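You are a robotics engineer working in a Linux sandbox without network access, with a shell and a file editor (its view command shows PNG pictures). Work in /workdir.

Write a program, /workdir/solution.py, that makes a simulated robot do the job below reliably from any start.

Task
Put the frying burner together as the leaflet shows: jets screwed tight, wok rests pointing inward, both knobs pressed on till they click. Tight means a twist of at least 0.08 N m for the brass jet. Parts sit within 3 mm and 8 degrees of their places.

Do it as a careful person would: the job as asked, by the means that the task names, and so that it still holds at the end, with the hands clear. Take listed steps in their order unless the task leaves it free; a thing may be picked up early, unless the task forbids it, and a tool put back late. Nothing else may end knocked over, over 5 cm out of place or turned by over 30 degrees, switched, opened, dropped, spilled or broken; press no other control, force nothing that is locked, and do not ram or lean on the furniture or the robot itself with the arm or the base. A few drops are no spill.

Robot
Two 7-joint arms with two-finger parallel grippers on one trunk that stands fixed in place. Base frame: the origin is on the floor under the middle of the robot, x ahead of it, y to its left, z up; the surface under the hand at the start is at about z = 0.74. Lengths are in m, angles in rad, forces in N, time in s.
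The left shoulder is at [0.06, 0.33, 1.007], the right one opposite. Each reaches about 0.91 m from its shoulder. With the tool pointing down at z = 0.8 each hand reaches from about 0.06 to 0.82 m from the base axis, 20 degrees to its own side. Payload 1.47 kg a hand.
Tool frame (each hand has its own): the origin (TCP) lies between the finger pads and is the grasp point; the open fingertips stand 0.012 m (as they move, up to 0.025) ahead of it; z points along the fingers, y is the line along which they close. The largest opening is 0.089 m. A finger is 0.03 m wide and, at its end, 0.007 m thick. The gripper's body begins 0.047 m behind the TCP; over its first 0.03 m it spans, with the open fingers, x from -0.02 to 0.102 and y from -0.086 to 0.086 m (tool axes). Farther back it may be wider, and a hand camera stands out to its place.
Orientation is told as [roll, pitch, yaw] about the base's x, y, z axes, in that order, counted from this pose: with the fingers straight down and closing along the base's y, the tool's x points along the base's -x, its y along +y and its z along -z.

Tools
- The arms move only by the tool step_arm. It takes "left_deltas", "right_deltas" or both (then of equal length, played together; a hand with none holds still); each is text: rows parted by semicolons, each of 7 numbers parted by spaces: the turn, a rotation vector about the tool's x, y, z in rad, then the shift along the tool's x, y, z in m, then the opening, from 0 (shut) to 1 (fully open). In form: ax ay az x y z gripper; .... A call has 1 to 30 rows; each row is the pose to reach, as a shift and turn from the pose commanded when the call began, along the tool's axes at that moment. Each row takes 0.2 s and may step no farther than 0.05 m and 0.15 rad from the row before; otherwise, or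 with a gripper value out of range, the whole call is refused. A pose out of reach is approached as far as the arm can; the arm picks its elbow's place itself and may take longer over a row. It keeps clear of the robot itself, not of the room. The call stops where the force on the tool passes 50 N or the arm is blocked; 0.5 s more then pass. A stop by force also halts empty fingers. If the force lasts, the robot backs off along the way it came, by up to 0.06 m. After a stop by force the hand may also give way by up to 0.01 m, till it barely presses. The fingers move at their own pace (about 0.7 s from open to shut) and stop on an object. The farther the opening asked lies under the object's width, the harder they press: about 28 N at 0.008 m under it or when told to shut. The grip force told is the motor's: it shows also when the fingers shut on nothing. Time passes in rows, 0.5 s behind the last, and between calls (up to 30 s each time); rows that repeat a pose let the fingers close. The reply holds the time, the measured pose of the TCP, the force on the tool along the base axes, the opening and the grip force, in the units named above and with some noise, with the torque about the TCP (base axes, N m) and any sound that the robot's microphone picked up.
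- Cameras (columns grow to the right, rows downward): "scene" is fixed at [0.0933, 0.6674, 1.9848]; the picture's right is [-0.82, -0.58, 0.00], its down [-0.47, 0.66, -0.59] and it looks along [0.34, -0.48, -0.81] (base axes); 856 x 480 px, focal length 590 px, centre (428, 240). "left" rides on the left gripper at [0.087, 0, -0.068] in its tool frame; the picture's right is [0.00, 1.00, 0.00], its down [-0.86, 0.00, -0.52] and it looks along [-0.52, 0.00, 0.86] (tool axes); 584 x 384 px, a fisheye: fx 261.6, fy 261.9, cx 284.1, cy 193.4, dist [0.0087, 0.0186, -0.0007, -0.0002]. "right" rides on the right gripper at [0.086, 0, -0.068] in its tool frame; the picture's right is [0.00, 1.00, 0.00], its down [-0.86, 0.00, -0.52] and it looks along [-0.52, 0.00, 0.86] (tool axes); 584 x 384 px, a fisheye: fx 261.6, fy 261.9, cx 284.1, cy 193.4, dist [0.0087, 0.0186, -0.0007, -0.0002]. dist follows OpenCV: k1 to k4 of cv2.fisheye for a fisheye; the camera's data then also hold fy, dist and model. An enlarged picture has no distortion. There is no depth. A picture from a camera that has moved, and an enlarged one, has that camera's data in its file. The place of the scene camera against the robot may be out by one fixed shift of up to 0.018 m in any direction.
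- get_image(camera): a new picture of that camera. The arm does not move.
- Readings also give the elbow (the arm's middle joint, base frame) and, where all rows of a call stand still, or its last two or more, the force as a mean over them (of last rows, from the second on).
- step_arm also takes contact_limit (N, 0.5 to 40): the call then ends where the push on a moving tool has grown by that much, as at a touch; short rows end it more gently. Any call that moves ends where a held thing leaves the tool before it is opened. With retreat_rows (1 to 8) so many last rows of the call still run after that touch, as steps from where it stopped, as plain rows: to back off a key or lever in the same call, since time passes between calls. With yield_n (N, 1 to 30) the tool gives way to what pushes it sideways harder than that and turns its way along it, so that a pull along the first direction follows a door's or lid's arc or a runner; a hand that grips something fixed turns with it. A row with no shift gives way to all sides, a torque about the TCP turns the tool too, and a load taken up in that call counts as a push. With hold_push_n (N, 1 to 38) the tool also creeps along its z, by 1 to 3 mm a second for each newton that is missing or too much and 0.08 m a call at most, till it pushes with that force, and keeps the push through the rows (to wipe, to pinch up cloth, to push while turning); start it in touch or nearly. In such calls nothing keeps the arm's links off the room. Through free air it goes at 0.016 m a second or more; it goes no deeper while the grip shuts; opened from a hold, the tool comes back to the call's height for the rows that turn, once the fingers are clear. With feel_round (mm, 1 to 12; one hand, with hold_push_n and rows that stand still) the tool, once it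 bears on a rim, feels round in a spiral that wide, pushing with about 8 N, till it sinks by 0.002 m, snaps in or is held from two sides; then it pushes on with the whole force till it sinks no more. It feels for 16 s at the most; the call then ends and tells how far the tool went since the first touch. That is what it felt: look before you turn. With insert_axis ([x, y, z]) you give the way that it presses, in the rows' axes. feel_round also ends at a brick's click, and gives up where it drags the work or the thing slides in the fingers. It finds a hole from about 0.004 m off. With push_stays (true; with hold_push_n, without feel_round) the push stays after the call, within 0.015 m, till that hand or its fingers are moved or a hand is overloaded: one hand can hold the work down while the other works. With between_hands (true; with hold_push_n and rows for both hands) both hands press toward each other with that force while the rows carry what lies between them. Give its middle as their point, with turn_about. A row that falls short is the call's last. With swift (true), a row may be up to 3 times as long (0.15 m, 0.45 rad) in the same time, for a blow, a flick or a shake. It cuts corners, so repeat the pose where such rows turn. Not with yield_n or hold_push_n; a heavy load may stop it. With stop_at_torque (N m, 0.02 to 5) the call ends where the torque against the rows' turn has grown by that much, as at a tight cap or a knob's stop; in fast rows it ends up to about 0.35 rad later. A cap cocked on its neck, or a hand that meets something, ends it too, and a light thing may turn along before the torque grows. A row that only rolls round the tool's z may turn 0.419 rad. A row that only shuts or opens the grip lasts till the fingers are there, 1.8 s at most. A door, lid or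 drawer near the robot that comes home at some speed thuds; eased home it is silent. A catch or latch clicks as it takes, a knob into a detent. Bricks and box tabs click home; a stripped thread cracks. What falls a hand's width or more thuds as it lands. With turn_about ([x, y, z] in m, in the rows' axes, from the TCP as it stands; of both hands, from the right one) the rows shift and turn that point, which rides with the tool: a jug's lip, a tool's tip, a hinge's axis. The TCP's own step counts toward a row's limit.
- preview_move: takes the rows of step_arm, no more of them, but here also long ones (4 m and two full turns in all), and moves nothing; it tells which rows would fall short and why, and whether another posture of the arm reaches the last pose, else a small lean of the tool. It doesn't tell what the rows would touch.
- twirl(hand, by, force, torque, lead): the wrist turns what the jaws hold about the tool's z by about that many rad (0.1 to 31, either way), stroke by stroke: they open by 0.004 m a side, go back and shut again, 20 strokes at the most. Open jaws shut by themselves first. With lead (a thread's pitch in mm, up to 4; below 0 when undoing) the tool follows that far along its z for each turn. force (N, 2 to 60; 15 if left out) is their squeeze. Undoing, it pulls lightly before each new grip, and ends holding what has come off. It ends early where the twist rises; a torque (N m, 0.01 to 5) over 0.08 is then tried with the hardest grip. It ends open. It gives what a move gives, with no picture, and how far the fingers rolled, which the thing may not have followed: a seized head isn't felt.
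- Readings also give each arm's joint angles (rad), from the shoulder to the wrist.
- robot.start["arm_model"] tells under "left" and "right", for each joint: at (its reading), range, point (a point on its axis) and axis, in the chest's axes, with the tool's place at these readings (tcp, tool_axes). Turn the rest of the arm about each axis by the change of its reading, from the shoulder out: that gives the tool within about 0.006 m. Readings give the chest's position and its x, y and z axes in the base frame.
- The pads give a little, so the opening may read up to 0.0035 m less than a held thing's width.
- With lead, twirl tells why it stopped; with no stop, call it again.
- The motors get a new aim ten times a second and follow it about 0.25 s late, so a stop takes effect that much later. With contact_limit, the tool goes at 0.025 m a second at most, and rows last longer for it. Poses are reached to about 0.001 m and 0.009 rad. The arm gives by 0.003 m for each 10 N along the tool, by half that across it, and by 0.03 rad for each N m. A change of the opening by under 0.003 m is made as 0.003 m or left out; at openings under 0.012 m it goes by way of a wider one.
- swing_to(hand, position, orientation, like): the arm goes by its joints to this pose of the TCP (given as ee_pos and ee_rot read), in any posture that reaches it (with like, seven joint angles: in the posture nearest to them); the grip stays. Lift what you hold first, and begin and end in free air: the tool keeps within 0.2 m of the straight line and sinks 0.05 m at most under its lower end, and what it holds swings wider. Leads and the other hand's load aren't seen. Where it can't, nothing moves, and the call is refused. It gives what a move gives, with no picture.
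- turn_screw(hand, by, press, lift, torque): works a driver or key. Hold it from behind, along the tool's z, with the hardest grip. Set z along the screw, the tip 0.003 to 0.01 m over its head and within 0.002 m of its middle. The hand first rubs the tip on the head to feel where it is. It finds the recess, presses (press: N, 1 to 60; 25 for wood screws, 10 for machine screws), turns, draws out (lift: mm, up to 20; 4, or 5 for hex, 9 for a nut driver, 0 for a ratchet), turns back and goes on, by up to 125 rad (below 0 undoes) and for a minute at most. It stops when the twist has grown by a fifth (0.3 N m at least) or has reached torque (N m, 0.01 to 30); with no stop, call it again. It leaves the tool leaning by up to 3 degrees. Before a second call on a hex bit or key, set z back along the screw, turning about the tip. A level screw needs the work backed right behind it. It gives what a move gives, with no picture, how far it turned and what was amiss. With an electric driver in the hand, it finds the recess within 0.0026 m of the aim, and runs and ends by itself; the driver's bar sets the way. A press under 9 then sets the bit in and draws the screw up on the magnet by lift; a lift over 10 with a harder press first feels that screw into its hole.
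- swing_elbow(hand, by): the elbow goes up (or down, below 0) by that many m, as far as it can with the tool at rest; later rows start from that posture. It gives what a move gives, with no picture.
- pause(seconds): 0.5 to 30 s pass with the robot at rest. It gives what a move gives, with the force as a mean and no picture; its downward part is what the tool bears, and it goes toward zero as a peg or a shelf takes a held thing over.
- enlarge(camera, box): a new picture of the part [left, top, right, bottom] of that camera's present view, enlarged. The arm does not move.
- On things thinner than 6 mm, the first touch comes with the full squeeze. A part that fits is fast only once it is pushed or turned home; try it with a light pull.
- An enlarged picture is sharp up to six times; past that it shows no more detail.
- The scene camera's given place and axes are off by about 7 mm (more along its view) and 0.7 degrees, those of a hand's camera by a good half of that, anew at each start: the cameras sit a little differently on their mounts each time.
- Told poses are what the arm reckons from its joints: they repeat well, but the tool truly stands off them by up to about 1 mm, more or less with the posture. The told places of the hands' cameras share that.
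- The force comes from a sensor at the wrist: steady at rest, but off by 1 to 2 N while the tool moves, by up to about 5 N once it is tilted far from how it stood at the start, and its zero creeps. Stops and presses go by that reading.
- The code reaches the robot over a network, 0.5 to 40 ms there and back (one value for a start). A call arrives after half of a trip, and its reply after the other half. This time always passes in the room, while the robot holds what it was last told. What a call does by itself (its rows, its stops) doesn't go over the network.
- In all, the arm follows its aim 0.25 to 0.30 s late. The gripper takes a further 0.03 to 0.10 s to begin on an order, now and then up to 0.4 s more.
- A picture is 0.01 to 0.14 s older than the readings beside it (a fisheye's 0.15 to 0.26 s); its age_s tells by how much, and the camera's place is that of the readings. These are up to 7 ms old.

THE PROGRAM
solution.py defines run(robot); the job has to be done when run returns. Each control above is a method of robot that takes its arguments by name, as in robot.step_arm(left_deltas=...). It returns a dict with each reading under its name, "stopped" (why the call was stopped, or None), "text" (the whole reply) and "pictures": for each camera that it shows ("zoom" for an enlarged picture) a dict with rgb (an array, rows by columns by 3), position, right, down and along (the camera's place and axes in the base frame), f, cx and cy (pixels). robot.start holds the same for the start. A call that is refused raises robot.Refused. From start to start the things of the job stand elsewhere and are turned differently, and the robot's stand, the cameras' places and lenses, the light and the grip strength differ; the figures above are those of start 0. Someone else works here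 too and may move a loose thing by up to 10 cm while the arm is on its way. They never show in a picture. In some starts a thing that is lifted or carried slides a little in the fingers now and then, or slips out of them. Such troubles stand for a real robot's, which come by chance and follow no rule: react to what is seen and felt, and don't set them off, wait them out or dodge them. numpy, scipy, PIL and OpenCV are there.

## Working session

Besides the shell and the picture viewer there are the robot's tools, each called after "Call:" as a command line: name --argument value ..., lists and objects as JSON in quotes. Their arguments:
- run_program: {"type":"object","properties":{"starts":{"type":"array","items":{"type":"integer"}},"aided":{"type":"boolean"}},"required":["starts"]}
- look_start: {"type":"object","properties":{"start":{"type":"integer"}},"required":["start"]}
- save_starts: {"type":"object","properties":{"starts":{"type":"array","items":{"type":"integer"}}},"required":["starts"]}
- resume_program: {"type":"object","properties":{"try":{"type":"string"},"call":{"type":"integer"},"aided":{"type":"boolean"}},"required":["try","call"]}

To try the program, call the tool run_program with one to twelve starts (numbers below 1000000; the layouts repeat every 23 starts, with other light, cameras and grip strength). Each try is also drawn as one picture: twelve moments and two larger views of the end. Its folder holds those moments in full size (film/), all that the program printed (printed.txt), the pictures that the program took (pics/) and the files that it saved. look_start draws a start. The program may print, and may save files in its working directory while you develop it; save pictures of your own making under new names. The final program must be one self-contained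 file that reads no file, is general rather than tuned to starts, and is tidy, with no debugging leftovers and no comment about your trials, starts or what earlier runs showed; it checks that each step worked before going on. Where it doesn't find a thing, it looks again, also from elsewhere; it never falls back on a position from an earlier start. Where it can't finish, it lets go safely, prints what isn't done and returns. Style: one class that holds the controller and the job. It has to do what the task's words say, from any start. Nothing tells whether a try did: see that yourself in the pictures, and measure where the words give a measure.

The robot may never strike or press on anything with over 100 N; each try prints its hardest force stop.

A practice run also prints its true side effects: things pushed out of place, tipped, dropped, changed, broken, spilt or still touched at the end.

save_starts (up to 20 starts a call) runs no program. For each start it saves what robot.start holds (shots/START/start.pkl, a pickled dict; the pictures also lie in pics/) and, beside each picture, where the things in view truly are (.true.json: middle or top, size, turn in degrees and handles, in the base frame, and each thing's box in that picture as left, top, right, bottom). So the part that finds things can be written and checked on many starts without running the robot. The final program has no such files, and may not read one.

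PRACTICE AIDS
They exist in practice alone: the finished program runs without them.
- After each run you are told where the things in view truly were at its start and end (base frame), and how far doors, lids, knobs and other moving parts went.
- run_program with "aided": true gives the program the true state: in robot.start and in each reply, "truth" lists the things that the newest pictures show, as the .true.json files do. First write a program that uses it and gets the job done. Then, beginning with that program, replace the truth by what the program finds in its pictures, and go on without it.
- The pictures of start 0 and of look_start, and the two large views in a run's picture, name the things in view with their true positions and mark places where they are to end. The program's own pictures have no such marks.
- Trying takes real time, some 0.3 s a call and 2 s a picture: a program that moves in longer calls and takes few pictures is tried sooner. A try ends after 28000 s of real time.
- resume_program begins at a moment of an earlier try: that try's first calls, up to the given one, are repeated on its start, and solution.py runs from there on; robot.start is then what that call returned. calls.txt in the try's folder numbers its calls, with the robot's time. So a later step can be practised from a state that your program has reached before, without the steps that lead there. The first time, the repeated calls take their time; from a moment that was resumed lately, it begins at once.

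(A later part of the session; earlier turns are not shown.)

```bash
cd /workdir; cat dev/src/60_plan.py dev/src/65_survey.py
```

```text
    # ------------------------------------------------------------------ planning

    def footprint(self, thing):
        """A thing's patch of the height maps: its first cell, its close-fitting and its widened heights."""
        if thing.patch is None or thing.patch.pose is not thing.pose:
            cells = (self.corners(thing)[:, :2] - MAP_ORIGIN) / MM
            first = np.int32(cells.min(0)) - 10
            heights = np.zeros(np.int32(cells.max(0)) + 12 - first, np.float32)
            for solid, planes in zip(thing.shape.solids, thing.shape.planes):
                corners = self.apply(thing.pose, solid)
                cells = (corners[:, :2] - MAP_ORIGIN) / MM
                low, high = np.int32(cells.min(0)), np.int32(cells.max(0)) + 2
                covered = np.zeros(high - low, np.uint8)
                cv2.fillConvexPoly(covered, cv2.convexHull(np.int32((cells - low)[:, ::-1] * 16)), 1, shift=4)
                x, y = (MAP_ORIGIN[k] + np.arange(low[k], high[k]) * MM for k in (0, 1))
                top = np.full(covered.shape, corners[:, 2].max())
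                for a, b, c, d in planes @ np.linalg.inv(thing.pose):
                    if 0.3 < c < 0.999 and len(planes) < 12:
                        top = np.minimum(top, -(a * x[:, None] + b * y + d) / c)
                part = heights[tuple(map(slice, low - first, high - first))]
                np.maximum(part, top * covered, out=part, casting='unsafe')
            maps = [cv2.dilate(heights, cv2.getStructuringElement(cv2.MORPH_ELLIPSE, (k, k))) for k in (3, 17)]
            thing.patch = Record(pose=thing.pose, first=first, maps=np.array(maps))
        return thing.patch

    def relief(self, *without):
        """Height maps of all that stands on the table, in cells of a millimetre: a close-fitting
        one for the fingers and a widened one for the rest of the hand."""
        maps = np.full((2, *MAP_SIZE), self.table, np.float32)
        for thing in self.fixtures + self.things:
            if not any(thing is other for other in (*without, self.held)):
                patch = self.footprint(thing)
                part = maps[:, patch.first[0]:, patch.first[1]:][:, :patch.maps.shape[1], :patch.maps.shape[2]]
                np.maximum(part, patch.maps[:, :part.shape[1], :part.shape[2]], out=part)
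        return Record(fine=maps[0], wide=maps[1])

    @staticmethod
    def sunk(heights, points):
        """How deep the deepest of some points lies in a height map."""
        cells = np.clip(np.int32((points[..., :2] - MAP_ORIGIN) / MM + 0.5), 0, np.array(heights.shape) - 1)
        return (heights[cells[..., 0], cells[..., 1]] - points[..., 2]).max(-1)

    @staticmethod
    def skin(xs, ys, zs, spacing):
        """Points on the faces of a block, given in mm."""
        lines = [np.linspace(*span, int(np.ceil((span[1] - span[0]) / spacing)) + 1) for span in (xs, ys, zs)]
        points = np.stack(np.meshgrid(*lines), -1).reshape(-1, 3)
        return points[((points == points.min(0)) | (points == points.max(0))).any(1)] * MM

    def hull(self, width, gap):
        """Points on a hand that is open by a gap on each side of a width: on the fingers, on two
        looser sleeves round them, and on the rest of the hand."""
        key = round(width, 4), gap
        if key not in self.memo:
            tip, pad = max(self.fingertip(width), self.fingertip(width + 2 * gap)) / MM, (width / 2 + gap) / MM
            rib = tip - 46, tip - 12
            parts = [np.vstack([self.skin((-15 - more, 15 + more), (pad, pad + 7.2 + more), (tip - 14, tip), step),
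                                self.skin((-15 - more, 15 + more), (pad, pad + 7.2 + more), (tip - 46, tip - 17), 5),
                                self.skin((-9 - more, 9 + more), (pad + 8, pad + 13.7 + more), rib, 4)])
                     for more, step in ((0, 2.5), (2, 4), (5, 4))]
            parts.append(np.vstack([self.skin((-14, 14), (0, pad + 20), (-60, tip - 44), 10),
                                    self.skin((-14, 14), (0, pad + 36), (-60, tip - 53), 10),
                                    self.skin((-14, 14), (0, pad + 50), (-90, tip - 63), 10),
                                    self.skin((-27, 27), (0, 55), (-150, -47), 12),
                                    self.skin((-58, -33), (0, 25), (-140, -78), 12),
                                    self.skin((68, 112), (0, 24), (-112, -59), 12),
                                    self.skin((20, 112), (0, 15), (-170, -112), 15),
                                    self.skin((-42, 42), (0, 42), (-290, -150), 21)]))
            self.memo[key] = [np.float32(np.vstack([part, part * (1, -1, 1)])) for part in parts]
        return self.memo[key]

    @staticmethod
    def spread(poses, points):
        """The points as each of the poses places them."""
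        return points @ np.float32(poses[:, :3, :3]).transpose(0, 2, 1) + np.float32(poses[:, None, :3, 3])

    def crowding(self, relief, poses, width, gap):
        """The cost of lowering the open hand into each pose; infinite where it would touch something."""
        fingers, sleeve, loose_sleeve, body = self.hull(width, gap)
        costs = np.full(len(poses), np.inf)
        clear = np.flatnonzero((poses[:, 2, 2] < -0.55) & (np.abs(poses[:, 2, 1]) < 0.14))
        for points in (fingers[::16], fingers):
            clear = clear[self.sunk(relief.fine, self.spread(poses[clear], points)) < -0.0008]
            if not len(clear):
                return costs
        near = [self.sunk(relief.fine, self.spread(poses[clear], points)) > 0.002 for points in (sleeve, loose_sleeve)]
        room = -self.sunk(relief.wide, self.spread(poses[clear], body))
        costs[clear] = np.where(room > 0.002, 0.5 * near[0] + 0.2 * near[1] + 20 * np.maximum(0.02 - room, 0), np.inf)
        return costs

    def strain(self, hand, relief, poses):
        """The cost of each pose to an arm; infinite where it is out of reach, or where the wrist is
        too low or too far across."""
        arm = self.arm_state(hand, np.array([poses, self.shifted(poses, z=0.04)]))
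        stretch, turn, bend = arm.stretch.max(0), np.abs(arm.turn[0]), arm.bend[0]
        tilt = np.arccos(np.clip(-poses[:, 2, 2], -1, 1))
        underside = self.block(*[np.linspace(-0.075, 0.075, 11)] * 2, [-0.06])
        low = self.sunk(relief.wide, arm.wrist[0, :, None] + underside) > 0
        across = -SIDE[hand] * arm.wrist[0, :, 1] > 0.6 * arm.wrist[0, :, 0]
        costs = 0.04 * turn + 25 * np.maximum(stretch - WRIST_REACH + 0.015, 0) + 0.8 * tilt ** 2
        costs += 3 * np.maximum(-SIDE[hand] * poses[:, 1, 3] - 0.1, 0) + 5 * np.maximum(0.3 - stretch, 0)
        costs += 4 * np.maximum(0.35 - bend, 0)
        for pose in (pose for user, pose in self.shunned if user == hand):
            close = np.linalg.norm(poses[:, :3, 3] - pose[:3, 3], axis=1) < 0.03
            costs += 2 * (close & ((poses[:, :3, :3] * pose[:3, :3]).sum((1, 2)) > 2.85))
        beyond = (stretch > WRIST_REACH) | (turn > np.pi - 0.4 - 0.4 * tilt) | (bend < 0.05)
        return np.where(beyond | low | across, np.inf, costs)

    def grip_pose(self, middle, width, depth, lean=0.0, yaw=0.0, roll=0.0, aside=0.0):
        """The tool's pose when a point lies between the pads, that far aside and behind the fingertips."""
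        return (self.frame(middle, yaw, 0, roll) @ self.frame(pitch=lean) @ TOOL_DOWN
                @ self.frame((-aside, 0, depth - self.fingertip(width))))

    def grips(self, kind):
        """All ways to grip a kind of part, the handiest first."""
        if kind not in self.memo:
            grips, leans = [], np.radians(sorted({*LEANS, *(-lean for lean in LEANS)}))
            for middle, yaws, roll, width, depths, handicap in GRIPS[kind]:
                for yaw, depth, lean, aside in product(np.radians(yaws), depths, leans, (0, 5, -5, 10, -10)):
                    pose = self.grip_pose(np.array(middle) * MM, width * MM, depth * MM,
                                          lean, yaw, np.radians(roll), aside * MM)
                    cost = handicap + 0.15 * depths.index(depth) + 0.004 * aside ** 2 + min(abs(lean), 1)
                    grips.append(Record(pose=pose, width=width * MM, cost=cost, makeshift=handicap == MAKESHIFT))
            self.memo[kind] = sorted(grips, key=lambda grip: grip.cost)
        return self.memo[kind]

    def alike(self, kind, pose):
        """The poses that are the same to the fingers, by the part's symmetry."""
        count, axis = THINGS[kind][1], pose[:3, 2]
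        if count == 24 and abs(axis[2]) < 0.95:
            pose = self.frame(pose[:3, 3], np.arctan2(axis[1], axis[0]), np.arccos(axis[2]))
        return np.array([pose @ self.frame(yaw=k * 2 * np.pi / count) for k in range(count)])

    def plans(self, part, goals, makeshift=False, extra=0):
        """Ways to take a part and to bring it into one of the goal poses with the same grip, best first."""
        relief, cleared, starts, plans = self.relief(), self.relief(part), self.alike(part.kind, part.pose), []
        for grip in self.grips(part.kind):
            if grip.makeshift and not makeshift or len(plans) > 8 and grip.cost > min(plan.cost for plan in plans):
                break
            ends = []
            for poses, heights in ((starts @ grip.pose, relief), (goals @ grip.pose, cleared)):
                costs = np.array([self.crowding(heights, poses, grip.width, gap) + cost for gap, cost in GAPS])
                ends.append(Record(poses=poses, costs=costs.min(0), gaps=np.array(GAPS)[costs.argmin(0), 0]))
                if np.isinf(costs).all():
                    break
            else:
                for hand in HANDS:
                    take, leave = (end.costs + self.strain(hand, relief, end.poses) for end in ends)
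                    turns = [self.arm_state(hand, end.poses).turn for end in ends]
                    costs = take[:, None] + leave + 0.03 * np.abs(turns[0][:, None] - turns[1]) + extra
                    i, k = np.unravel_index(costs.argmin(), costs.shape)
                    if np.isfinite(costs[i, k]):
                        plans.append(Record(hand=hand, part=part, grip=grip, relay=False, slide=False,
                                            take=ends[0].poses[i], take_gap=ends[0].gaps[i],
                                            leave=ends[1].poses[k], leave_gap=ends[1].gaps[k],
                                            cost=costs[i, k] + grip.cost + 0.2 * (hand != self.active)))
        return sorted(plans, key=lambda plan: plan.cost)

    def free_spots(self, part):
        """Empty places on the table that both arms reach easily, the best for a part first."""
        relief, spots = self.relief(), []
        room = cv2.distanceTransform(np.uint8(relief.fine < self.table + 0.002), cv2.DIST_L2, 3) * MM
        x, y = np.meshgrid(*(MAP_ORIGIN[k] + np.arange(room.shape[k]) * MM for k in (0, 1)), indexing='ij')
        radius = np.linalg.norm(part.shape.corners[:, :2], axis=1).max()
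        far = np.maximum(*(np.hypot(x - self.shoulder[hand][0], y - self.shoulder[hand][1]) for hand in HANDS))
        costs = (12 * np.maximum(radius + 0.07 - room, 0) + 2 * np.maximum(far - 0.66, 0)
                 + 0.5 * np.hypot(x - part.pose[0, 3], y - part.pose[1, 3]))
        across, along = np.abs(y - self.base[1, 3]), x - self.base[0, 3]
        costs[(room < radius + 0.02) | (along < -0.32) | (along > 0.05) | (across > 0.42)] = np.inf
        while len(spots) < 6 and np.isfinite(costs.min()):
            cell = np.unravel_index(costs.argmin(), costs.shape)
            spots.append(np.array([x[cell], y[cell], self.table]))
            costs[np.hypot(x - x[cell], y - y[cell]) < 0.1] = np.inf
        return spots

    def laid_down(self, kind, spot, resting):
        """A resting pose at a spot, at all headings; a round part may also be left a little tipped on its foot."""
        poses = [self.alike(kind, resting)[0]]
        if THINGS[kind][1] == 24 and resting[2, 2] > UPRIGHT:
            poses += [self.on_level(self.shapes[kind], self.frame(pitch=tilt)) for tilt in (TIPPED, -TIPPED)]
        return np.array([self.frame(spot, yaw) @ pose for pose in poses for yaw in ALL_ROUND])

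    def prospect(self, part, pose, seats):
        """The cost of the next move if a part lay in this pose: into its seat, or else onto its foot."""
        present, part.pose = part.pose, pose
        if pose[2, 2] < UPRIGHT:
            seats = self.laid_down(part.kind, (*self.middle(part)[:2], self.table), self.resting_poses(part.kind)[0])
        plans, part.pose = self.plans(part, seats), present
        return min([plan.cost for plan in plans] + [20]) + 3 * (pose[2, 2] < UPRIGHT)

    def on_level(self, shape, pose):
        """A pose with the same turn in which a shape touches a level surface, its middle over the origin."""
        return self.shifted(pose, *-self.apply(pose, shape.centre)[:2], -self.apply(pose, shape.corners)[:, 2].min())

    def relay_plans(self, part, seats):
        """Ways to move a part to a free spot from which it gets on better: stood up, or else as it lies."""
        as_it_lies = self.on_level(part.shape, part.pose)
        restings = [pose for pose in self.resting_poses(part.kind) if pose[2, 2] > part.pose[2, 2] + 0.2]
        here, spots, relays = (*self.middle(part)[:2], self.table), self.free_spots(part), []
        for resting, spot in [*product(restings, [here] + spots), *product([as_it_lies], spots)]:
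            goals = self.laid_down(part.kind, spot, resting)
            if self.plans(part, goals, resting is as_it_lies):
                if THINGS[part.kind][1] > 1 and abs(resting[2, 2]) > UPRIGHT:
                    ahead = self.prospect(part, goals[0], seats) + 0.3 * (np.abs(goals[:, 2, 2]) < UPRIGHT)
                else:
                    goals = goals[::2]
                    ahead = np.array([self.prospect(part, goal, seats) for goal in goals])
                    ahead = 0.6 * ahead + 0.2 * (np.roll(ahead, 1) + np.roll(ahead, -1))
                for plan in self.plans(part, goals, resting is as_it_lies, ahead - ahead.min()):
                    plan.cost, plan.relay = plan.cost + ahead.min() + 0.5, True
                    relays.append(plan)
                if relays and min(plan.cost for plan in relays) < 9:
                    break
        return relays

    def toppling_plans(self, part):
        """Ways to tip a part that stands on its head so far that it drops onto its side when it is let go."""
        for tilt, spot in product((1.55, 1.3), self.free_spots(part)):
            tipped = [self.on_level(part.shape, part.pose @ self.frame(pitch=sign * tilt)) for sign in (1, -1)]
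            plans = self.plans(part, np.vstack([self.laid_down(part.kind, spot, pose) for pose in tipped]), True)
            for plan in plans:
                plan.relay, plan.leave_gap = True, 0.016
            if plans:
                return plans
        return []

    def next_moves(self, part, seats):
        """The plans that bring a part into its seat or nearer to that, best first."""
        shift = self.way_out(part)
        if shift is not None:
            goals = self.shifted(self.alike(part.kind, part.pose), *shift)
            plans = self.plans(part, goals, True, np.where(np.eye(len(goals)), 0, np.inf))
            for plan in plans:
                plan.slide = True
            return plans
        if part.pose[2, 2] < -0.7:
            return self.toppling_plans(part)
        plans = self.plans(part, seats, extra=0 if part.pose[2, 2] > UPRIGHT else 12)
        if not plans or plans[0].cost > 2:
            plans += self.relay_plans(part, seats)
        return sorted(plans, key=lambda plan: plan.cost)

    def clearing_moves(self, part):
        """Plans that take a loose neighbour away from a part that it hems in."""
        def distance(other):
            return np.linalg.norm(self.corners(other) - self.middle(part), axis=1).min()

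        neighbours = [other for other in self.loose() if other is not part and other.kind != 'rack']
        for other in sorted(neighbours, key=distance):
            for spot in self.free_spots(other) if distance(other) < 0.06 and self.way_out(other) is None else ():
                goals = self.laid_down(other.kind, spot, self.on_level(other.shape, other.pose))
                plans = self.plans(other, goals[:24], True)
                for plan in plans:
                    plan.relay = True
                if plans:
                    return plans
        return []

    def way_out(self, part):
        """The level shift that takes a part from under the base's disc, if it is there."""
        points = self.apply(part.pose, part.shape.points)
        low, centre = points[points[:, 2] < self.table + 0.04], self.base[:3, 3]
        if not len(low) or np.hypot(*(low - centre)[:, :2].T).min() > DISC + 0.002:
            return None
        relief, ways = self.relief(part, self.fixtures[0]), []
        radial = np.arctan2(*(self.middle(part) - centre)[1::-1])
        for angle in radial + np.radians(np.arange(-60, 61, 10)):
            steps = np.arange(0.002, 0.2, 0.002)[:, None, None] * (np.cos(angle), np.sin(angle), 0)
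            count = np.argmax(np.linalg.norm((low + steps - centre)[..., :2], axis=2).min(1) > DISC + 0.01) + 1
            touches = (self.sunk(relief.fine, (low + steps[:count])[..., None, :]) > 0.002).sum()
            ways.append((touches + count, steps[count - 1, 0]))
        return min(ways, key=lambda way: way[0])[1]

    # ------------------------------------------------------------------ getting to know the table

    def spot_base(self):
        """Roughly where the burner base stands, if the views so far show its blue disc."""
        x, y = np.meshgrid(np.arange(0.3, 1.0, 4 * MM), np.arange(-0.5, 0.5, 4 * MM), indexing='ij')
        points, blue = np.dstack([x, y, np.full_like(x, self.table + DECK)]), np.zeros(x.shape, np.float32)
        for view in self.views:
            colour = self.sample(self.smooth(view), self.project(view, points))
            seen = ~self.unseen(view, points.reshape(-1, 3)).reshape(x.shape)
            blue = np.maximum(blue, seen & (colour[..., 2] > 1.45 * colour[..., 0] + 5))
        disc = np.float32(np.hypot(*np.mgrid[-32:33, -32:33]) * 4 * MM < DISC)
        share = cv2.filter2D(blue, -1, disc / disc.sum(), borderType=cv2.BORDER_CONSTANT)
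        self.log('blue', share.max())  # DEV
        return points[np.unravel_index(share.argmax(), share.shape)] - (0, 0, DECK) if share.max() > 0.4 else None

    def circle_base(self, hand, rough):
        """Pictures of the base with the wrist turned all round, and once leaning."""
        way = rough - self.shoulder[hand]
        distance, heading = np.hypot(*way[:2]), np.arctan2(way[1], way[0])
        stations = [(min(0.66, 0.92 * distance), 0.19, turn, 0) for turn in (5.6, 3.9, 2.2, 0.5)]
        stations += [(distance - 0.09, 0.16, 0.5, -0.55)]
        views = []
        for reach, height, turn, lean in stations:
            place = (*(self.shoulder[hand] + way * reach / distance)[:2], self.table + height)
            self.travel(hand, self.down_pose(place, heading + SIDE[hand] * turn, lean), FULL_OPENING)
            views += self.look(hand, self.lathe([(DISC, DECK)], 16) + rough)
        return views

    def match_base(self, hand, rough, views):
        """The pose of the base; how the hand's camera sits on its mount is found along with it."""
        plain, base, results = self.shapes['plain base'], self.shapes['base'], []
        wide, close = views[-10::2], views[-9::2]
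        for shift in ((0, 0, 0), *(0.006 * np.eye(3)), *(-0.006 * np.eye(3))):
            self.mount_error[hand] = self.frame(shift)
            pose = self.sweep(plain, [self.frame(rough)], wide, span=0.04, blur=3)[0]
            pose = self.fit(plain, pose, views, (), (0.02, 0.02, 0, 0, 0, 0), (15, 12, 10, 8, 6, 4, 3), pose, hand)
            turned = [pose @ self.frame(yaw=yaw) for yaw in np.arange(-0.4, 0.41, 0.02)]
            pose = self.sweep(base, turned, wide, span=0)[0]
            pose = self.fit(base, pose, views, (), (0.01, 0.01, 0.005, 0, 0, 0.1), (3, 3, 2, 2, 1, 1), pose, hand)
            results.append((self.agreement(base, pose, close)[0], pose, self.mount_error[hand]))
            if results[-1][0] > 0.62:
                break
        merit, pose, self.mount_error[hand] = max(results, key=lambda result: result[0])
        self.log('base', hand, [round(r[0], 2) for r in results], pose[:3, 3] * 1000, self.yaw_of(pose))  # DEV
        return pose if merit > SURE else None

    def calibrate(self, hand):
        """The base as this hand finds it by sight and, for its height, by touch; None if it doesn't."""
        views = self.scan(hand)
        self.views += views
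        rough = self.spot_base()
        if rough is None:
            return None
        views = views + self.circle_base(hand, rough)
        self.views += views[-10::2]
        pose = self.match_base(hand, rough, views)
        if pose is None:
            return None
        deck = self.grip_pose(self.apply(pose, (-0.097, 0, DECK)), 0, 0, yaw=SIDE[hand] * np.pi / 2)
        self.travel(hand, self.shifted(deck, z=0.05), 0)
        pose = self.shifted(pose, z=self.lower(hand, deck, 0.012))
        self.rise(hand, 0.08)
        pose = self.fit(self.shapes['base'], pose, views, (), (0.01, 0.01, 0, 0, 0, 0.1), (3, 2, 1, 1, 0.7), pose, hand)
        self.log('touched', hand, pose[:3, 3] * 1000, self.difference(np.eye(4), self.mount_error[hand]) * 1000,  # DEV
                 self.agreement(self.shapes['base'], pose, views[-9::2]))  # DEV
        return pose

    def scan(self, hand):
        """Wide pictures of this hand's half of the table."""
        views = []
        for x, y, yaw in SCAN:
            self.travel(hand, self.down_pose((x, SIDE[hand] * y, self.table + 0.24), SIDE[hand] * yaw), FULL_OPENING)
            views.append(self.snap(hand))
        return views

    def survey(self):
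        """Finds the base with each hand, then the leaflet and the loose things."""
        bases = {}
        for hand in HANDS[::-1]:
            self.use(hand)
            for _ in range(3):
                bases[hand] = self.calibrate(hand)
                if bases[hand] is not None:
                    break
            else:
                raise RuntimeError('the burner base was not found')
        self.base = self.frame(np.mean([pose[:3, 3] for pose in bases.values()], axis=0),
                               np.mean([self.yaw_of(pose) for pose in bases.values()]))
        self.table = self.base[2, 3]
        for hand in HANDS:
            self.offset[hand] = self.base[:3, 3] - bases[hand][:3, 3]
            self.aim[hand] = self.shifted(self.aim[hand], *self.offset[hand])
        self.fixtures = [self.thing('base', self.base), self.thing('feet', self.base)]
        self.find_leaflet(self.views)
        self.find_things(self.views)
        self.views = []
        self.log_things()  # DEV

    def vantage(self, hand, relief, place, yaw):
        """A free pose above a place from which to look at it with the wrist turned so, or None."""
        shifts = self.block(np.arange(-0.2, 0.11, 0.025), np.arange(-0.15, 0.16, 0.025), (0.19, 0.24))
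        poses = np.array([self.down_pose((*place[:2], self.table) + shift, yaw) for shift in shifts])
        costs = self.crowding(relief, poses, 0.08, 0.004) + self.strain(hand, relief, poses)
        costs += 8 * np.linalg.norm(shifts, axis=1)
        return poses[costs.argmin()] if np.isfinite(costs.min()) else None

    def look_round(self, points):
        """Wide and enlarged pictures of some points from up to four sides."""
        place, relief, views = points.mean(0), self.relief(), []
        hand = min(HANDS, key=lambda hand: abs(place[1] - self.shoulder[hand][1]) - 0.15 * (hand == self.active))
        heading = np.arctan2(*(place - self.shoulder[hand])[1::-1])
        self.use(hand)
        for turn in (0.9, 2.4, 3.9, 5.4):
            pose = self.vantage(hand, relief, place, heading + SIDE[hand] * turn)
            if pose is not None:
                self.travel(hand, pose, FULL_OPENING)
                views += self.look(hand, points)
        return views

    def review(self, seat, views, place=None):
        """Forgets the loose things that the views show to be gone, and looks for all that is missing:
        first in the seat that is being filled."""
        for thing in self.loose():
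            near = self.best_views(views, thing.pose[:3, 3], self.around(thing), 4)
            if len(near) > 1 and np.linalg.norm(near[0].told[:3, 3] - thing.pose[:3, 3]) < 0.42:
                if self.measure(thing, near, span=0.004) < max(LIKELY, 0.6 * min(thing.merit, 0.6)):
                    self.forget(thing)
        near = self.best_views(views, self.seat_pose(seat)[:3, 3] + (0, 0, 0.02), self.around(None), 4)
        if self.lacking(seat.kind) and len(near) > 1:
            seat.part = self.thing(seat.kind, self.seat_pose(seat), seat.host)
            self.things.append(seat.part)
            if not self.sits(seat, near, SURE):
                self.forget(seat.part)
                seat.part = None
        self.find_things(views, (0, DECK, DECK + 0.022), place)
        self.log_things()  # DEV

    def search(self, seat, place):
        """Looks for the missing parts for a seat: round the place where one was lost, then all over the table."""
        views = [] if place is None else self.look_round(place[None])[::2]
        if views:
            self.review(seat, views, place)
        if self.lacking(seat.kind) and seat.part is None:
            views = []
            for hand in sorted(HANDS, key=lambda hand: hand != self.active):
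                self.use(hand)
                views += self.scan(hand) + self.circle_base(hand, self.base[:3, 3])[::2]
            self.review(seat, views)
```

```bash
cd /workdir; cat dev/src/70_handle.py dev/src/50_find.py
```

```text
    # ------------------------------------------------------------------ handling a part

    def forget(self, thing):
        self.things = [other for other in self.things if other is not thing]

    def relocate(self, thing, pose):
        """Gives a thing a new pose; what is fitted to it goes along."""
        change, thing.pose = pose @ np.linalg.inv(thing.pose), pose
        for other in self.things:
            if other.host is thing:
                self.relocate(other, change @ other.pose)

    def measure(self, thing, views, span=0.0, slack=(0.003, 0.003, 0, 0, 0, 0.1), axes=None):
        """Corrects a thing's pose if the views show it near there; tells how well they do."""
        shape, pose, others = thing.shape, thing.pose, self.around(thing)
        if span:
            turns = np.arange(6) * np.pi / 18 if thing.kind == 'jet' and pose[2, 2] > UPRIGHT else [0]
            wide = [view for view in views if view.fisheye is not None]
            pose = self.sweep(shape, [pose @ self.frame(yaw=turn) for turn in turns], wide, others, span, MM)[0]
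        pose = self.fit(shape, pose, views, others, slack, (2, 1.5, 1, 0.7), axes)
        merit = self.agreement(shape, pose, views, others)[0] * FAINT.get(thing.kind, 1)
        self.log_fit(thing, pose, views, merit)  # DEV
        if merit > LIKELY:
            self.relocate(thing, pose)
        return merit

    def inspect(self, part, views):
        """Measures a loose part, trying other ways to lie where there is doubt; tells how well it is seen."""
        merit = self.measure(part, views, span=0.008)
        if merit < CERTAIN or part.pose[2, 2] < UPRIGHT:
            self.forget(part)
            found = self.recognise(part.kind, np.r_[self.middle(part)[:2], self.lowest(part)], views[:1], True)
            rival = self.measure(found, views) if found.merit > LIKELY else 0
            self.things.append(part)
            if rival > max(merit + 0.08, LIKELY):
                part.pose, merit = found.pose, rival
        return merit

    def lose(self, part, why, nearby=True):
        """Gives up a part's pose: it has to be looked for."""
        self.forget(part)
        self.lost = self.middle(part) if nearby else None
        raise RuntimeError(f'the {part.kind} {why}')

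    def miss(self, part, why):
        """Gives up a part that may never have been there; a doubtful one is looked for everywhere."""
        self.missed.append(part)
        self.lose(part, why, part.merit > SURE)

    def follow(self, part, before, pose):
        """A tool pose that was meant for a part's earlier pose, moved along with the part."""
        if THINGS[part.kind][1] == 24 and abs(before[2, 2]) > UPRIGHT:
            return self.shifted(pose, *(part.pose - before)[:3, 3])
        return self.alike(part.kind, part.pose)[0] @ np.linalg.inv(self.alike(part.kind, before)[0]) @ pose

    def take(self, plan):
        """Grips a part as planned, after a look from close by; tells whether the plan still held."""
        hand, part, width, before = plan.hand, plan.part, plan.grip.width, plan.part.pose
        tips = self.apply(plan.take, self.hull(width, plan.take_gap)[0])[:, 2].min()
        clearance = self.corners(part)[:, 2].max() - tips
        if not self.travel(hand, self.shifted(plan.take, z=clearance + 0.02), width + 2 * plan.take_gap):
            raise RuntimeError(f'the hand did not get to the {part.kind}')
        views = self.look(hand, self.corners(part))
        if self.inspect(part, views) < LIKELY:
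            self.miss(part, 'is not where it was')
        grip = self.follow(part, before, plan.take)
        shift, turn = np.linalg.norm(self.difference(plan.take, grip).reshape(2, 3), axis=1)
        if shift > 0.02 or turn > 0.2 or abs(part.pose[2, 2] - before[2, 2]) > 0.05:
            return False
        for other in self.loose():
            if other is not part and np.linalg.norm(self.middle(other) - self.middle(part)) < 0.09:
                self.measure(other, views[:1], span=0.003, slack=(0.002, 0.002, 0, 0, 0, 0.03))
        if np.isinf(self.crowding(self.relief(), self.shifted(grip, z=MM)[None], width, plan.take_gap - 0.7 * MM)[0]):
            return False
        self.move(hand, self.shifted(grip, z=clearance + 0.003), stride=0.01, contact_limit=5)
        short, before = self.lower(hand, grip), part.pose
        merit = self.measure(part, [self.snap(hand)], span=0.003)
        if short > 0.0025 or merit < LIKELY or np.linalg.norm((part.pose - before)[:3, 3]) > 0.003:
            self.rise(hand, clearance + 0.02)
            self.lose(part, 'is not between the fingers')
        self.held_width = self.set_fingers(hand, 0)
        self.log('gripped', part.kind, self.held_width, self.now[hand + '_finger_force'], short * 1000)  # DEV
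        if self.held_width < 0.002 or abs(self.held_width - width) > 0.004 and not plan.grip.makeshift:
            self.set_fingers(hand, width + 2 * plan.take_gap)
            self.rise(hand, clearance + 0.02)
            self.lose(part, 'was not gripped')
        part.pose = self.shifted(part.pose, *(self.tool(hand) - grip)[:3, 3] @ np.outer(grip[:3, 1], grip[:3, 1]))
        self.measure(part, self.look(hand, self.corners(part)), slack=(0.0015, 0.0015, 0, 0, 0, 0.05))
        self.held, self.in_hand = part, np.linalg.inv(self.tool(hand)) @ part.pose
        return True

    def gauge(self, hand, views):
        """Measures how the held part sits in the fingers now: as before, slid down, or else swivelled."""
        part, tool, turns = self.held, self.tool(hand), np.arange(-4, 5) * 0.06
        axes = self.frame(self.apply(tool, (0, 0, 0.018)), self.yaw_of(tool))
        swivels = [axes @ self.frame(pitch=turn) @ np.linalg.inv(axes) @ part.pose for turn in turns]
        slides = self.block(np.arange(-5, 6) * MM, [0], np.arange(-12, 3) * MM) @ axes[:3, :3].T
        scores = np.array([self.agreement(part.shape, pose, views[:1], self.around(part), slides, 1)
                           for pose in swivels])
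        swivel, slide = np.unravel_index(scores.argmax(), scores.shape)
        guesses = [(part.pose, 0.0002, 0),
                   *((self.shifted(part.pose, z=-drop * MM), 0.0015, 0.035) for drop in (3, 6, 9)),
                   (self.shifted(swivels[swivel], *slides[slide]), 0.0015, 0.06 + 0.5 * abs(turns[swivel]))]
        results = []
        for part.pose, sag, doubt in guesses:
            merit = self.measure(part, views, slack=(0.001, 0.0005, sag, 0.01, 0.03, 0.03), axes=axes)
            results.append((merit - doubt, part.pose))
        merit, part.pose = max(results, key=lambda result: result[0])
        self.log('gauged', np.array([r[0] for r in results]), self.true_error(part.kind, part.pose))  # DEV
        self.in_hand = np.linalg.inv(tool) @ part.pose
        return merit

    def release(self, hand, gap):
        """Lets go of the held part and lifts the hand clear of it."""
        part, self.held = self.held, None
        self.set_fingers(hand, self.held_width + 2 * gap)
        tips = self.apply(self.tool(hand), self.hull(self.held_width, gap)[0])[:, 2].min()
        self.rise(hand, self.corners(part)[:, 2].max() - tips + 0.02)

    def tool_for(self, goal, near):
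        """The tool's pose that brings the held part into a goal pose, or into the like of it that
        takes the least turn from a given tool pose."""
        goals = self.alike(self.held.kind, goal)
        if THINGS[self.held.kind][1] == 24:
            goals = np.array([goal @ self.frame(yaw=turn) for turn in np.radians(np.arange(360))])
        tools = goals @ np.linalg.inv(self.in_hand)
        return tools[np.argmax((tools[:, :3, :3] * near[:3, :3]).sum((1, 2)))]

    def settled(self, part):
        """The pose in which a part that was just let go comes to rest on the table."""
        poses = [self.frame((*self.middle(part)[:2], self.table), yaw) @ resting
                 for resting, yaw in product(self.resting_poses(part.kind), np.radians(np.arange(0, 360, 2)))]
        weights = (0.01, 0.01, 1) if THINGS[part.kind][1] == 24 else 1
        return max(poses, key=lambda pose: (pose[:3, :3] * part.pose[:3, :3] * weights).sum())

    def put_down(self, plan):
        """Moves the held part to the plan's place on the table, sliding it there if that is planned."""
        hand, part = plan.hand, self.held
        if plan.slide:
            goal = self.shifted(self.aim[hand], *(plan.leave - plan.take)[:3, 3])
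            self.move(hand, goal, stride=0.004, contact_limit=18)
        else:
            goal = self.tool_for(plan.leave @ np.linalg.inv(plan.grip.pose), plan.leave)
            if not self.travel(hand, self.shifted(goal, z=0.015)):
                raise RuntimeError(f'the {part.kind} did not get to a free place')
            self.lower(hand, goal, 0.006)
        self.release(hand, plan.leave_gap)
        part.pose = self.settled(part)
        merit = self.inspect(part, self.look(hand, self.corners(part)))
        self.log('put down', part.kind, merit, part.pose[:3, 3] * 1000, part.pose[2, 2])  # DEV
        if merit < LIKELY:
            self.lose(part, 'did not stay where it was put')

    def insert(self, plan, seat):
        """Carries the held part over its seat, lines it up by sight and lowers it in."""
        hand, part, down = plan.hand, self.held, (0, 0, -1)
        if not self.travel(hand, self.shifted(self.tool_for(self.seat_pose(seat), plan.leave), z=HOVER)):
            raise RuntimeError(f'the {part.kind} did not get to its seat')
        for _ in range(3):
            seated = self.apply(self.seat_pose(seat), part.shape.corners)
            views = self.look(hand, np.vstack([self.corners(part), seated]))
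            if self.gauge(hand, views) < LIKELY:
                raise RuntimeError(f'the {part.kind} has shifted in the fingers')
            self.measure_host(seat, views)
            goal = self.tool_for(self.seat_pose(seat), plan.leave)
            self.move(hand, self.shifted(goal, z=seat.depth + 0.004), stride=0.005, settle=1, contact_limit=5)
            first = short = self.lower(hand, goal, 0.002)
            self.log('lowered', part.kind, short * 1000, (self.tool(hand) - goal)[:2, 3] * 1000)  # DEV
            if seat.proud + 0.003 < short < seat.depth + SLIDE:
                short = self.lower(hand, goal, 0.002)
                self.log('again', part.kind, short * 1000, (self.tool(hand) - goal)[:2, 3] * 1000)  # DEV
            if seat.proud + 0.003 < short < seat.depth + SLIDE:
                axis = np.round(self.tool(hand)[:3, :3].T @ down, 4).tolist()
                self.play(hand, [self.aim[hand]] * 3, hold_push_n=8, feel_round=3, insert_axis=axis)
                short = self.tool(hand)[2, 3] - goal[2, 3]
                self.log('felt', part.kind, short * 1000, (self.tool(hand) - goal)[:2, 3] * 1000)  # DEV
            if short < seat.proud + SEATED or short < seat.depth and first - short > 0.7 * (seat.depth - seat.proud):
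                part.pose = self.shifted(self.seat_pose(seat), z=seat.proud)
                return self.release(hand, plan.leave_gap)
            self.rise(hand, HOVER - short)
        raise RuntimeError(f'the {part.kind} does not go into its seat')

    def set_aside(self):
        """Puts the held part down on a free place as it is held, and lets go."""
        hand, part, relief = self.active, self.held, self.relief()
        as_held = self.on_level(part.shape, part.pose)
        for spot in self.free_spots(part):
            tools = np.array([self.frame(spot, yaw) @ as_held @ np.linalg.inv(self.in_hand) for yaw in ALL_ROUND])
            costs = self.crowding(relief, self.shifted(tools, z=0.005), self.held_width, 0.005)
            costs += self.strain(hand, relief, tools)
            if np.isfinite(costs.min()) and self.travel(hand, self.shifted(tools[costs.argmin()], z=0.03)):
                break
        self.lower(hand, self.aim[hand], self.lowest(part) - self.table + 0.01)
        self.release(hand, 0.005)

    # ------------------------------------------------------------------ finding things

    def thing(self, kind, pose, host=None):
        """A thing on the table; one that is fitted has a host."""
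        return Record(kind=kind, shape=self.shapes[kind], pose=pose, host=host, merit=0.0, patch=None)

    def middle(self, thing):
        return self.apply(thing.pose, thing.shape.centre)

    def corners(self, thing):
        return self.apply(thing.pose, thing.shape.corners)

    def lowest(self, thing):
        return self.corners(thing)[:, 2].min()

    def loose(self):
        return [thing for thing in self.things if thing.host is None]

    def around(self, thing):
        """All else that may hide a thing or be in the way."""
        return [other for other in self.fixtures + self.things if other is not thing]

    def resting_poses(self, kind):
        """The ways in which a thing can lie on a level surface, upright first, its middle over the origin."""
        shape = self.shapes[kind]
        planes = ConvexHull(shape.corners).equations
        heights = -(planes[:, :3] @ shape.centre + planes[:, 3])
        overhangs = ((shape.centre + heights[:, None] * planes[:, :3]) @ planes[:, :3].T + planes[:, 3]).max(1)
        poses = {}
        for k in np.lexsort((overhangs, planes[:, 2].round(1))):
            x, y, z = planes[k, :3]
            key = (round(x, 1), round(y, 1), round(z, 1)) if THINGS[kind][1] == 1 else round(z, 1)
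            if key not in poses and overhangs[k] < 1e-4:
                tilted = self.frame((0, 0, heights[k]), 0, np.arcsin(x), np.arctan2(-y, -z))
                poses[key] = tilted @ self.frame(-shape.centre)
        return list(poses.values())[:1 if kind in ('rack', 'head', 'shield', 'seal') else None]

    def cues(self, views, level, others):
        """Maps of the work area: how much it looks like brass, red and so on just above a level."""
        x, y = np.meshgrid(*(np.arange(*limits, 2 * MM) for limits in WORK_AREA), indexing='ij')
        points = np.float32(np.dstack([x + self.base[0, 3], y + self.base[1, 3], np.full_like(x, level + 0.015)]))
        sums, total = 0, 1e-6
        for view in views:
            coarse = cv2.resize(points, None, fx=0.25, fy=0.25, interpolation=cv2.INTER_AREA)
            seen = ~self.unseen(view, coarse.reshape(-1, 3), others).reshape(coarse.shape[:2])
            seen = np.float32(cv2.resize(np.float32(seen), x.shape[::-1]) > 0.9)
            if not seen.any():
                continue
            picture = self.sample(self.smooth(view), self.project(view, points))
            fill = cv2.blur(picture * seen[..., None], (81, 81)) / (cv2.blur(seen, (81, 81))[..., None] + 1e-4)
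            ground = cv2.medianBlur(np.uint8(np.where(seen[..., None] > 0, picture, fill)), 51)
            picture = np.log(picture + 10)
            contrast = picture - np.log(np.float32(ground) + 10)
            tint = picture - np.median(picture[seen > 0] - picture[seen > 0].mean(1, keepdims=True), axis=0)
            warm, red = tint[..., 0] - tint[..., 2], tint[..., 0] - tint[..., 1]
            cues = {'brass': np.minimum(warm / 0.7, 4 - 6 * red / np.maximum(warm, 0.1)),
                    'red': (red - 0.3) / 0.2,
                    'dark': np.minimum(-contrast.mean(2) / 0.35, 2 - np.abs(warm) / 0.2),
                    'cream': np.minimum(warm / 0.1, 3 - warm / 0.15),
                    'any': np.abs(contrast).max(2) / 0.2}
            weight = seen / np.linalg.norm(points - view.told[:3, 3], axis=2) ** 3
            sums = sums + weight * np.clip(list(cues.values()), 0, 1) ** 2
            total = total + weight
        return Record(points=points, level=level, hidden=total < 3, maps=dict(zip(cues, sums / (total + 3))))

    def vacant(self, cues):
        """A map of where no known thing stands on the level of these cues."""
        free = np.ones(cues.points.shape[:2], np.uint8)
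        for other in self.fixtures + self.things:
            for solid in other.shape.solids if other.kind != 'rack' else ():
                corners = self.apply(other.pose, solid)
                if corners[:, 2].min() < cues.level + 0.03 and corners[:, 2].max() > cues.level + 0.007:
                    cells = np.int32((corners[:, 1::-1] - cues.points[0, 0, 1::-1]) / (2 * MM) + 0.5)
                    cv2.fillConvexPoly(free, cv2.convexHull(cells), 0)
        return cv2.erode(free, np.ones((7, 7)))

    @staticmethod
    def remoteness(points, near):
        """How far points are from where a part went missing, if one did; 1 is the edge of the search."""
        return np.linalg.norm((points - (points if near is None else near))[..., :2], axis=-1) / NEARBY

    def candidates(self, kind, cues, near):
        """Yields the likeliest places of a kind of thing, apart from those of the things known by then."""
        _, _, cue, inner, outer = THINGS[kind]
        radius = np.hypot(*np.mgrid[-50:51, -50:51]) * 2
        inside, outside = (radius >= inner) & (radius <= outer), (radius > outer + 4) & (radius < outer + 20)
        clutter = np.maximum(cues.maps[cue], cues.hidden * (cue == 'any'))
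        untried = np.uint8(self.remoteness(cues.points, near) < 1)
        for k in range(THINGS[kind][0] + 16):
            free = self.vacant(cues)
            surround = cv2.filter2D(clutter, -1, outside / outside.sum()) * (0.9 if cue == 'any' else 0.4)
            merit = cv2.filter2D(cues.maps[cue] * free, -1, inside / inside.sum()) - surround / (1 + 2 * (k % 3 == 2))
            merit *= untried * free
            if merit.max() < 0.04:
                return
            row, column = np.unravel_index(merit.argmax(), merit.shape)
            cv2.circle(untried, (int(column), int(row)), max(9, outer // 3), 0, -1)
            yield cues.points[row, column] - (0, 0, 0.015)

    def best_views(self, views, place, others, count=6):
        """The nearest views that show a place."""
        probes = place + self.block((-0.01, 0.01), (-0.01, 0.01), (0.01, 0.03))
        merits = [np.mean(~self.unseen(view, probes, others)) / np.linalg.norm(view.told[:3, 3] - place) ** 2
                  for view in views]
        return [views[k] for k in np.argsort(merits)[::-1][:count] if merits[k] > 0]

    def support(self, place):
        """A place on the table, raised if it is on the rack."""
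        for rack in (thing for thing in self.things if thing.kind == 'rack'):
            if (np.abs(self.apply(np.linalg.inv(rack.pose), place)) < (0.072, 0.047, 0.005)).all():
                return place + (0, 0, 0.008)
        return place

    def recognise(self, kind, place, views, tumbled):
        """A thing of this kind near a place, in the pose that suits the views best."""
        shape, symmetry, others = self.shapes[kind], THINGS[kind][1], self.around(None)
        views, best = self.best_views(views, place, others), self.thing(kind, self.frame(place))
        for k, resting in enumerate(self.resting_poses(kind)[:None if tumbled else 1]):
            period = 2 * np.pi / (symmetry if abs(resting[2, 2]) > 0.99 else 1)
            step = 0.08 if kind in ('rack', 'head') else np.pi / 12
            poses = [self.frame(self.support(place), yaw) @ resting for yaw in np.arange(0, period - 0.01, step)]
            pose = self.sweep(shape, poses, views[:4], others, span=0.024 if kind in ('rack', 'rest') else 0.014)[0]
            pose = self.fit(shape, pose, views, others, reaches=(4, 3, 2, 1.5))
            merit = self.agreement(shape, pose, views, others)[0] - 0.03 * (k > 0)
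            if merit > best.merit:
                best.pose, best.merit = pose, merit
            if merit > CERTAIN:
                break
        if tumbled and LIKELY < best.merit < CERTAIN and len(views) > 2:
            propped = self.fit(shape, best.pose, views, others, (0.005, 0.005, 0.005, 0.15, 0.15, 0.2), (4, 3, 2, 1.5))
            merit = self.agreement(shape, propped, views, others)[0] - 0.1
            if merit > best.merit:
                best.pose, best.merit = propped, merit
        return best

    def lacking(self, kind):
        """How many things of a kind are not known."""
        return THINGS[kind][0] - sum(thing.kind == kind for thing in self.things)

    def find_things(self, views, levels=(0,), near=None):
        """Looks in the views for the things that are not known yet, on some levels over the table,
        near a place or everywhere.  Doubtful finds come last."""
        layers, doubtful = [self.cues(views, self.table + level, self.fixtures) for level in levels], []

        def matches(found, others):
            return sum(np.linalg.norm(self.middle(found) - self.middle(other)) < 0.015 for other in others)

        def accept(found):
            parts = [thing for thing in self.things if thing.kind != 'rack']
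            if self.lacking(found.kind) and not matches(found, parts):
                self.things.append(found)

        for cues, tumbled, kind in product(layers, (False, True), THINGS):
            for place in self.candidates(kind, cues, near) if self.lacking(kind) else ():
                found = self.recognise(kind, place, views, tumbled or kind == 'jet')
                found.merit -= 0.15 * matches(found, [thing for thing in self.missed if thing.kind == kind])
                found.merit -= 0.1 * self.remoteness(place, near)
                print('   ', kind, (place[:2] * 1000).round(), round(found.merit, 2), found.pose[2, 2].round(2)) if VERBOSE else 0  # DEV
                if found.merit > SURE:
                    accept(found)
                elif found.merit > LIKELY:
                    doubtful.append(found)
                if not self.lacking(kind):
                    break
        for found in sorted(doubtful, key=lambda found: -found.merit):
            accept(found)

    def find_leaflet(self, views):
        """The leaflet stands behind the base; it is not to be touched."""
        shape = self.shapes['leaflet']
        poses = [self.base @ self.frame((0.15, 0, 0), yaw) for yaw in np.arange(-0.3, 0.31, 0.05)]
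        pose = self.sweep(shape, poses, views, self.fixtures, span=0.16, step=0.008, blur=3)[0]
        pose = self.fit(shape, pose, views, self.fixtures, reaches=(10, 6, 3))
        self.fixtures.append(self.thing('leaflet', pose))
```

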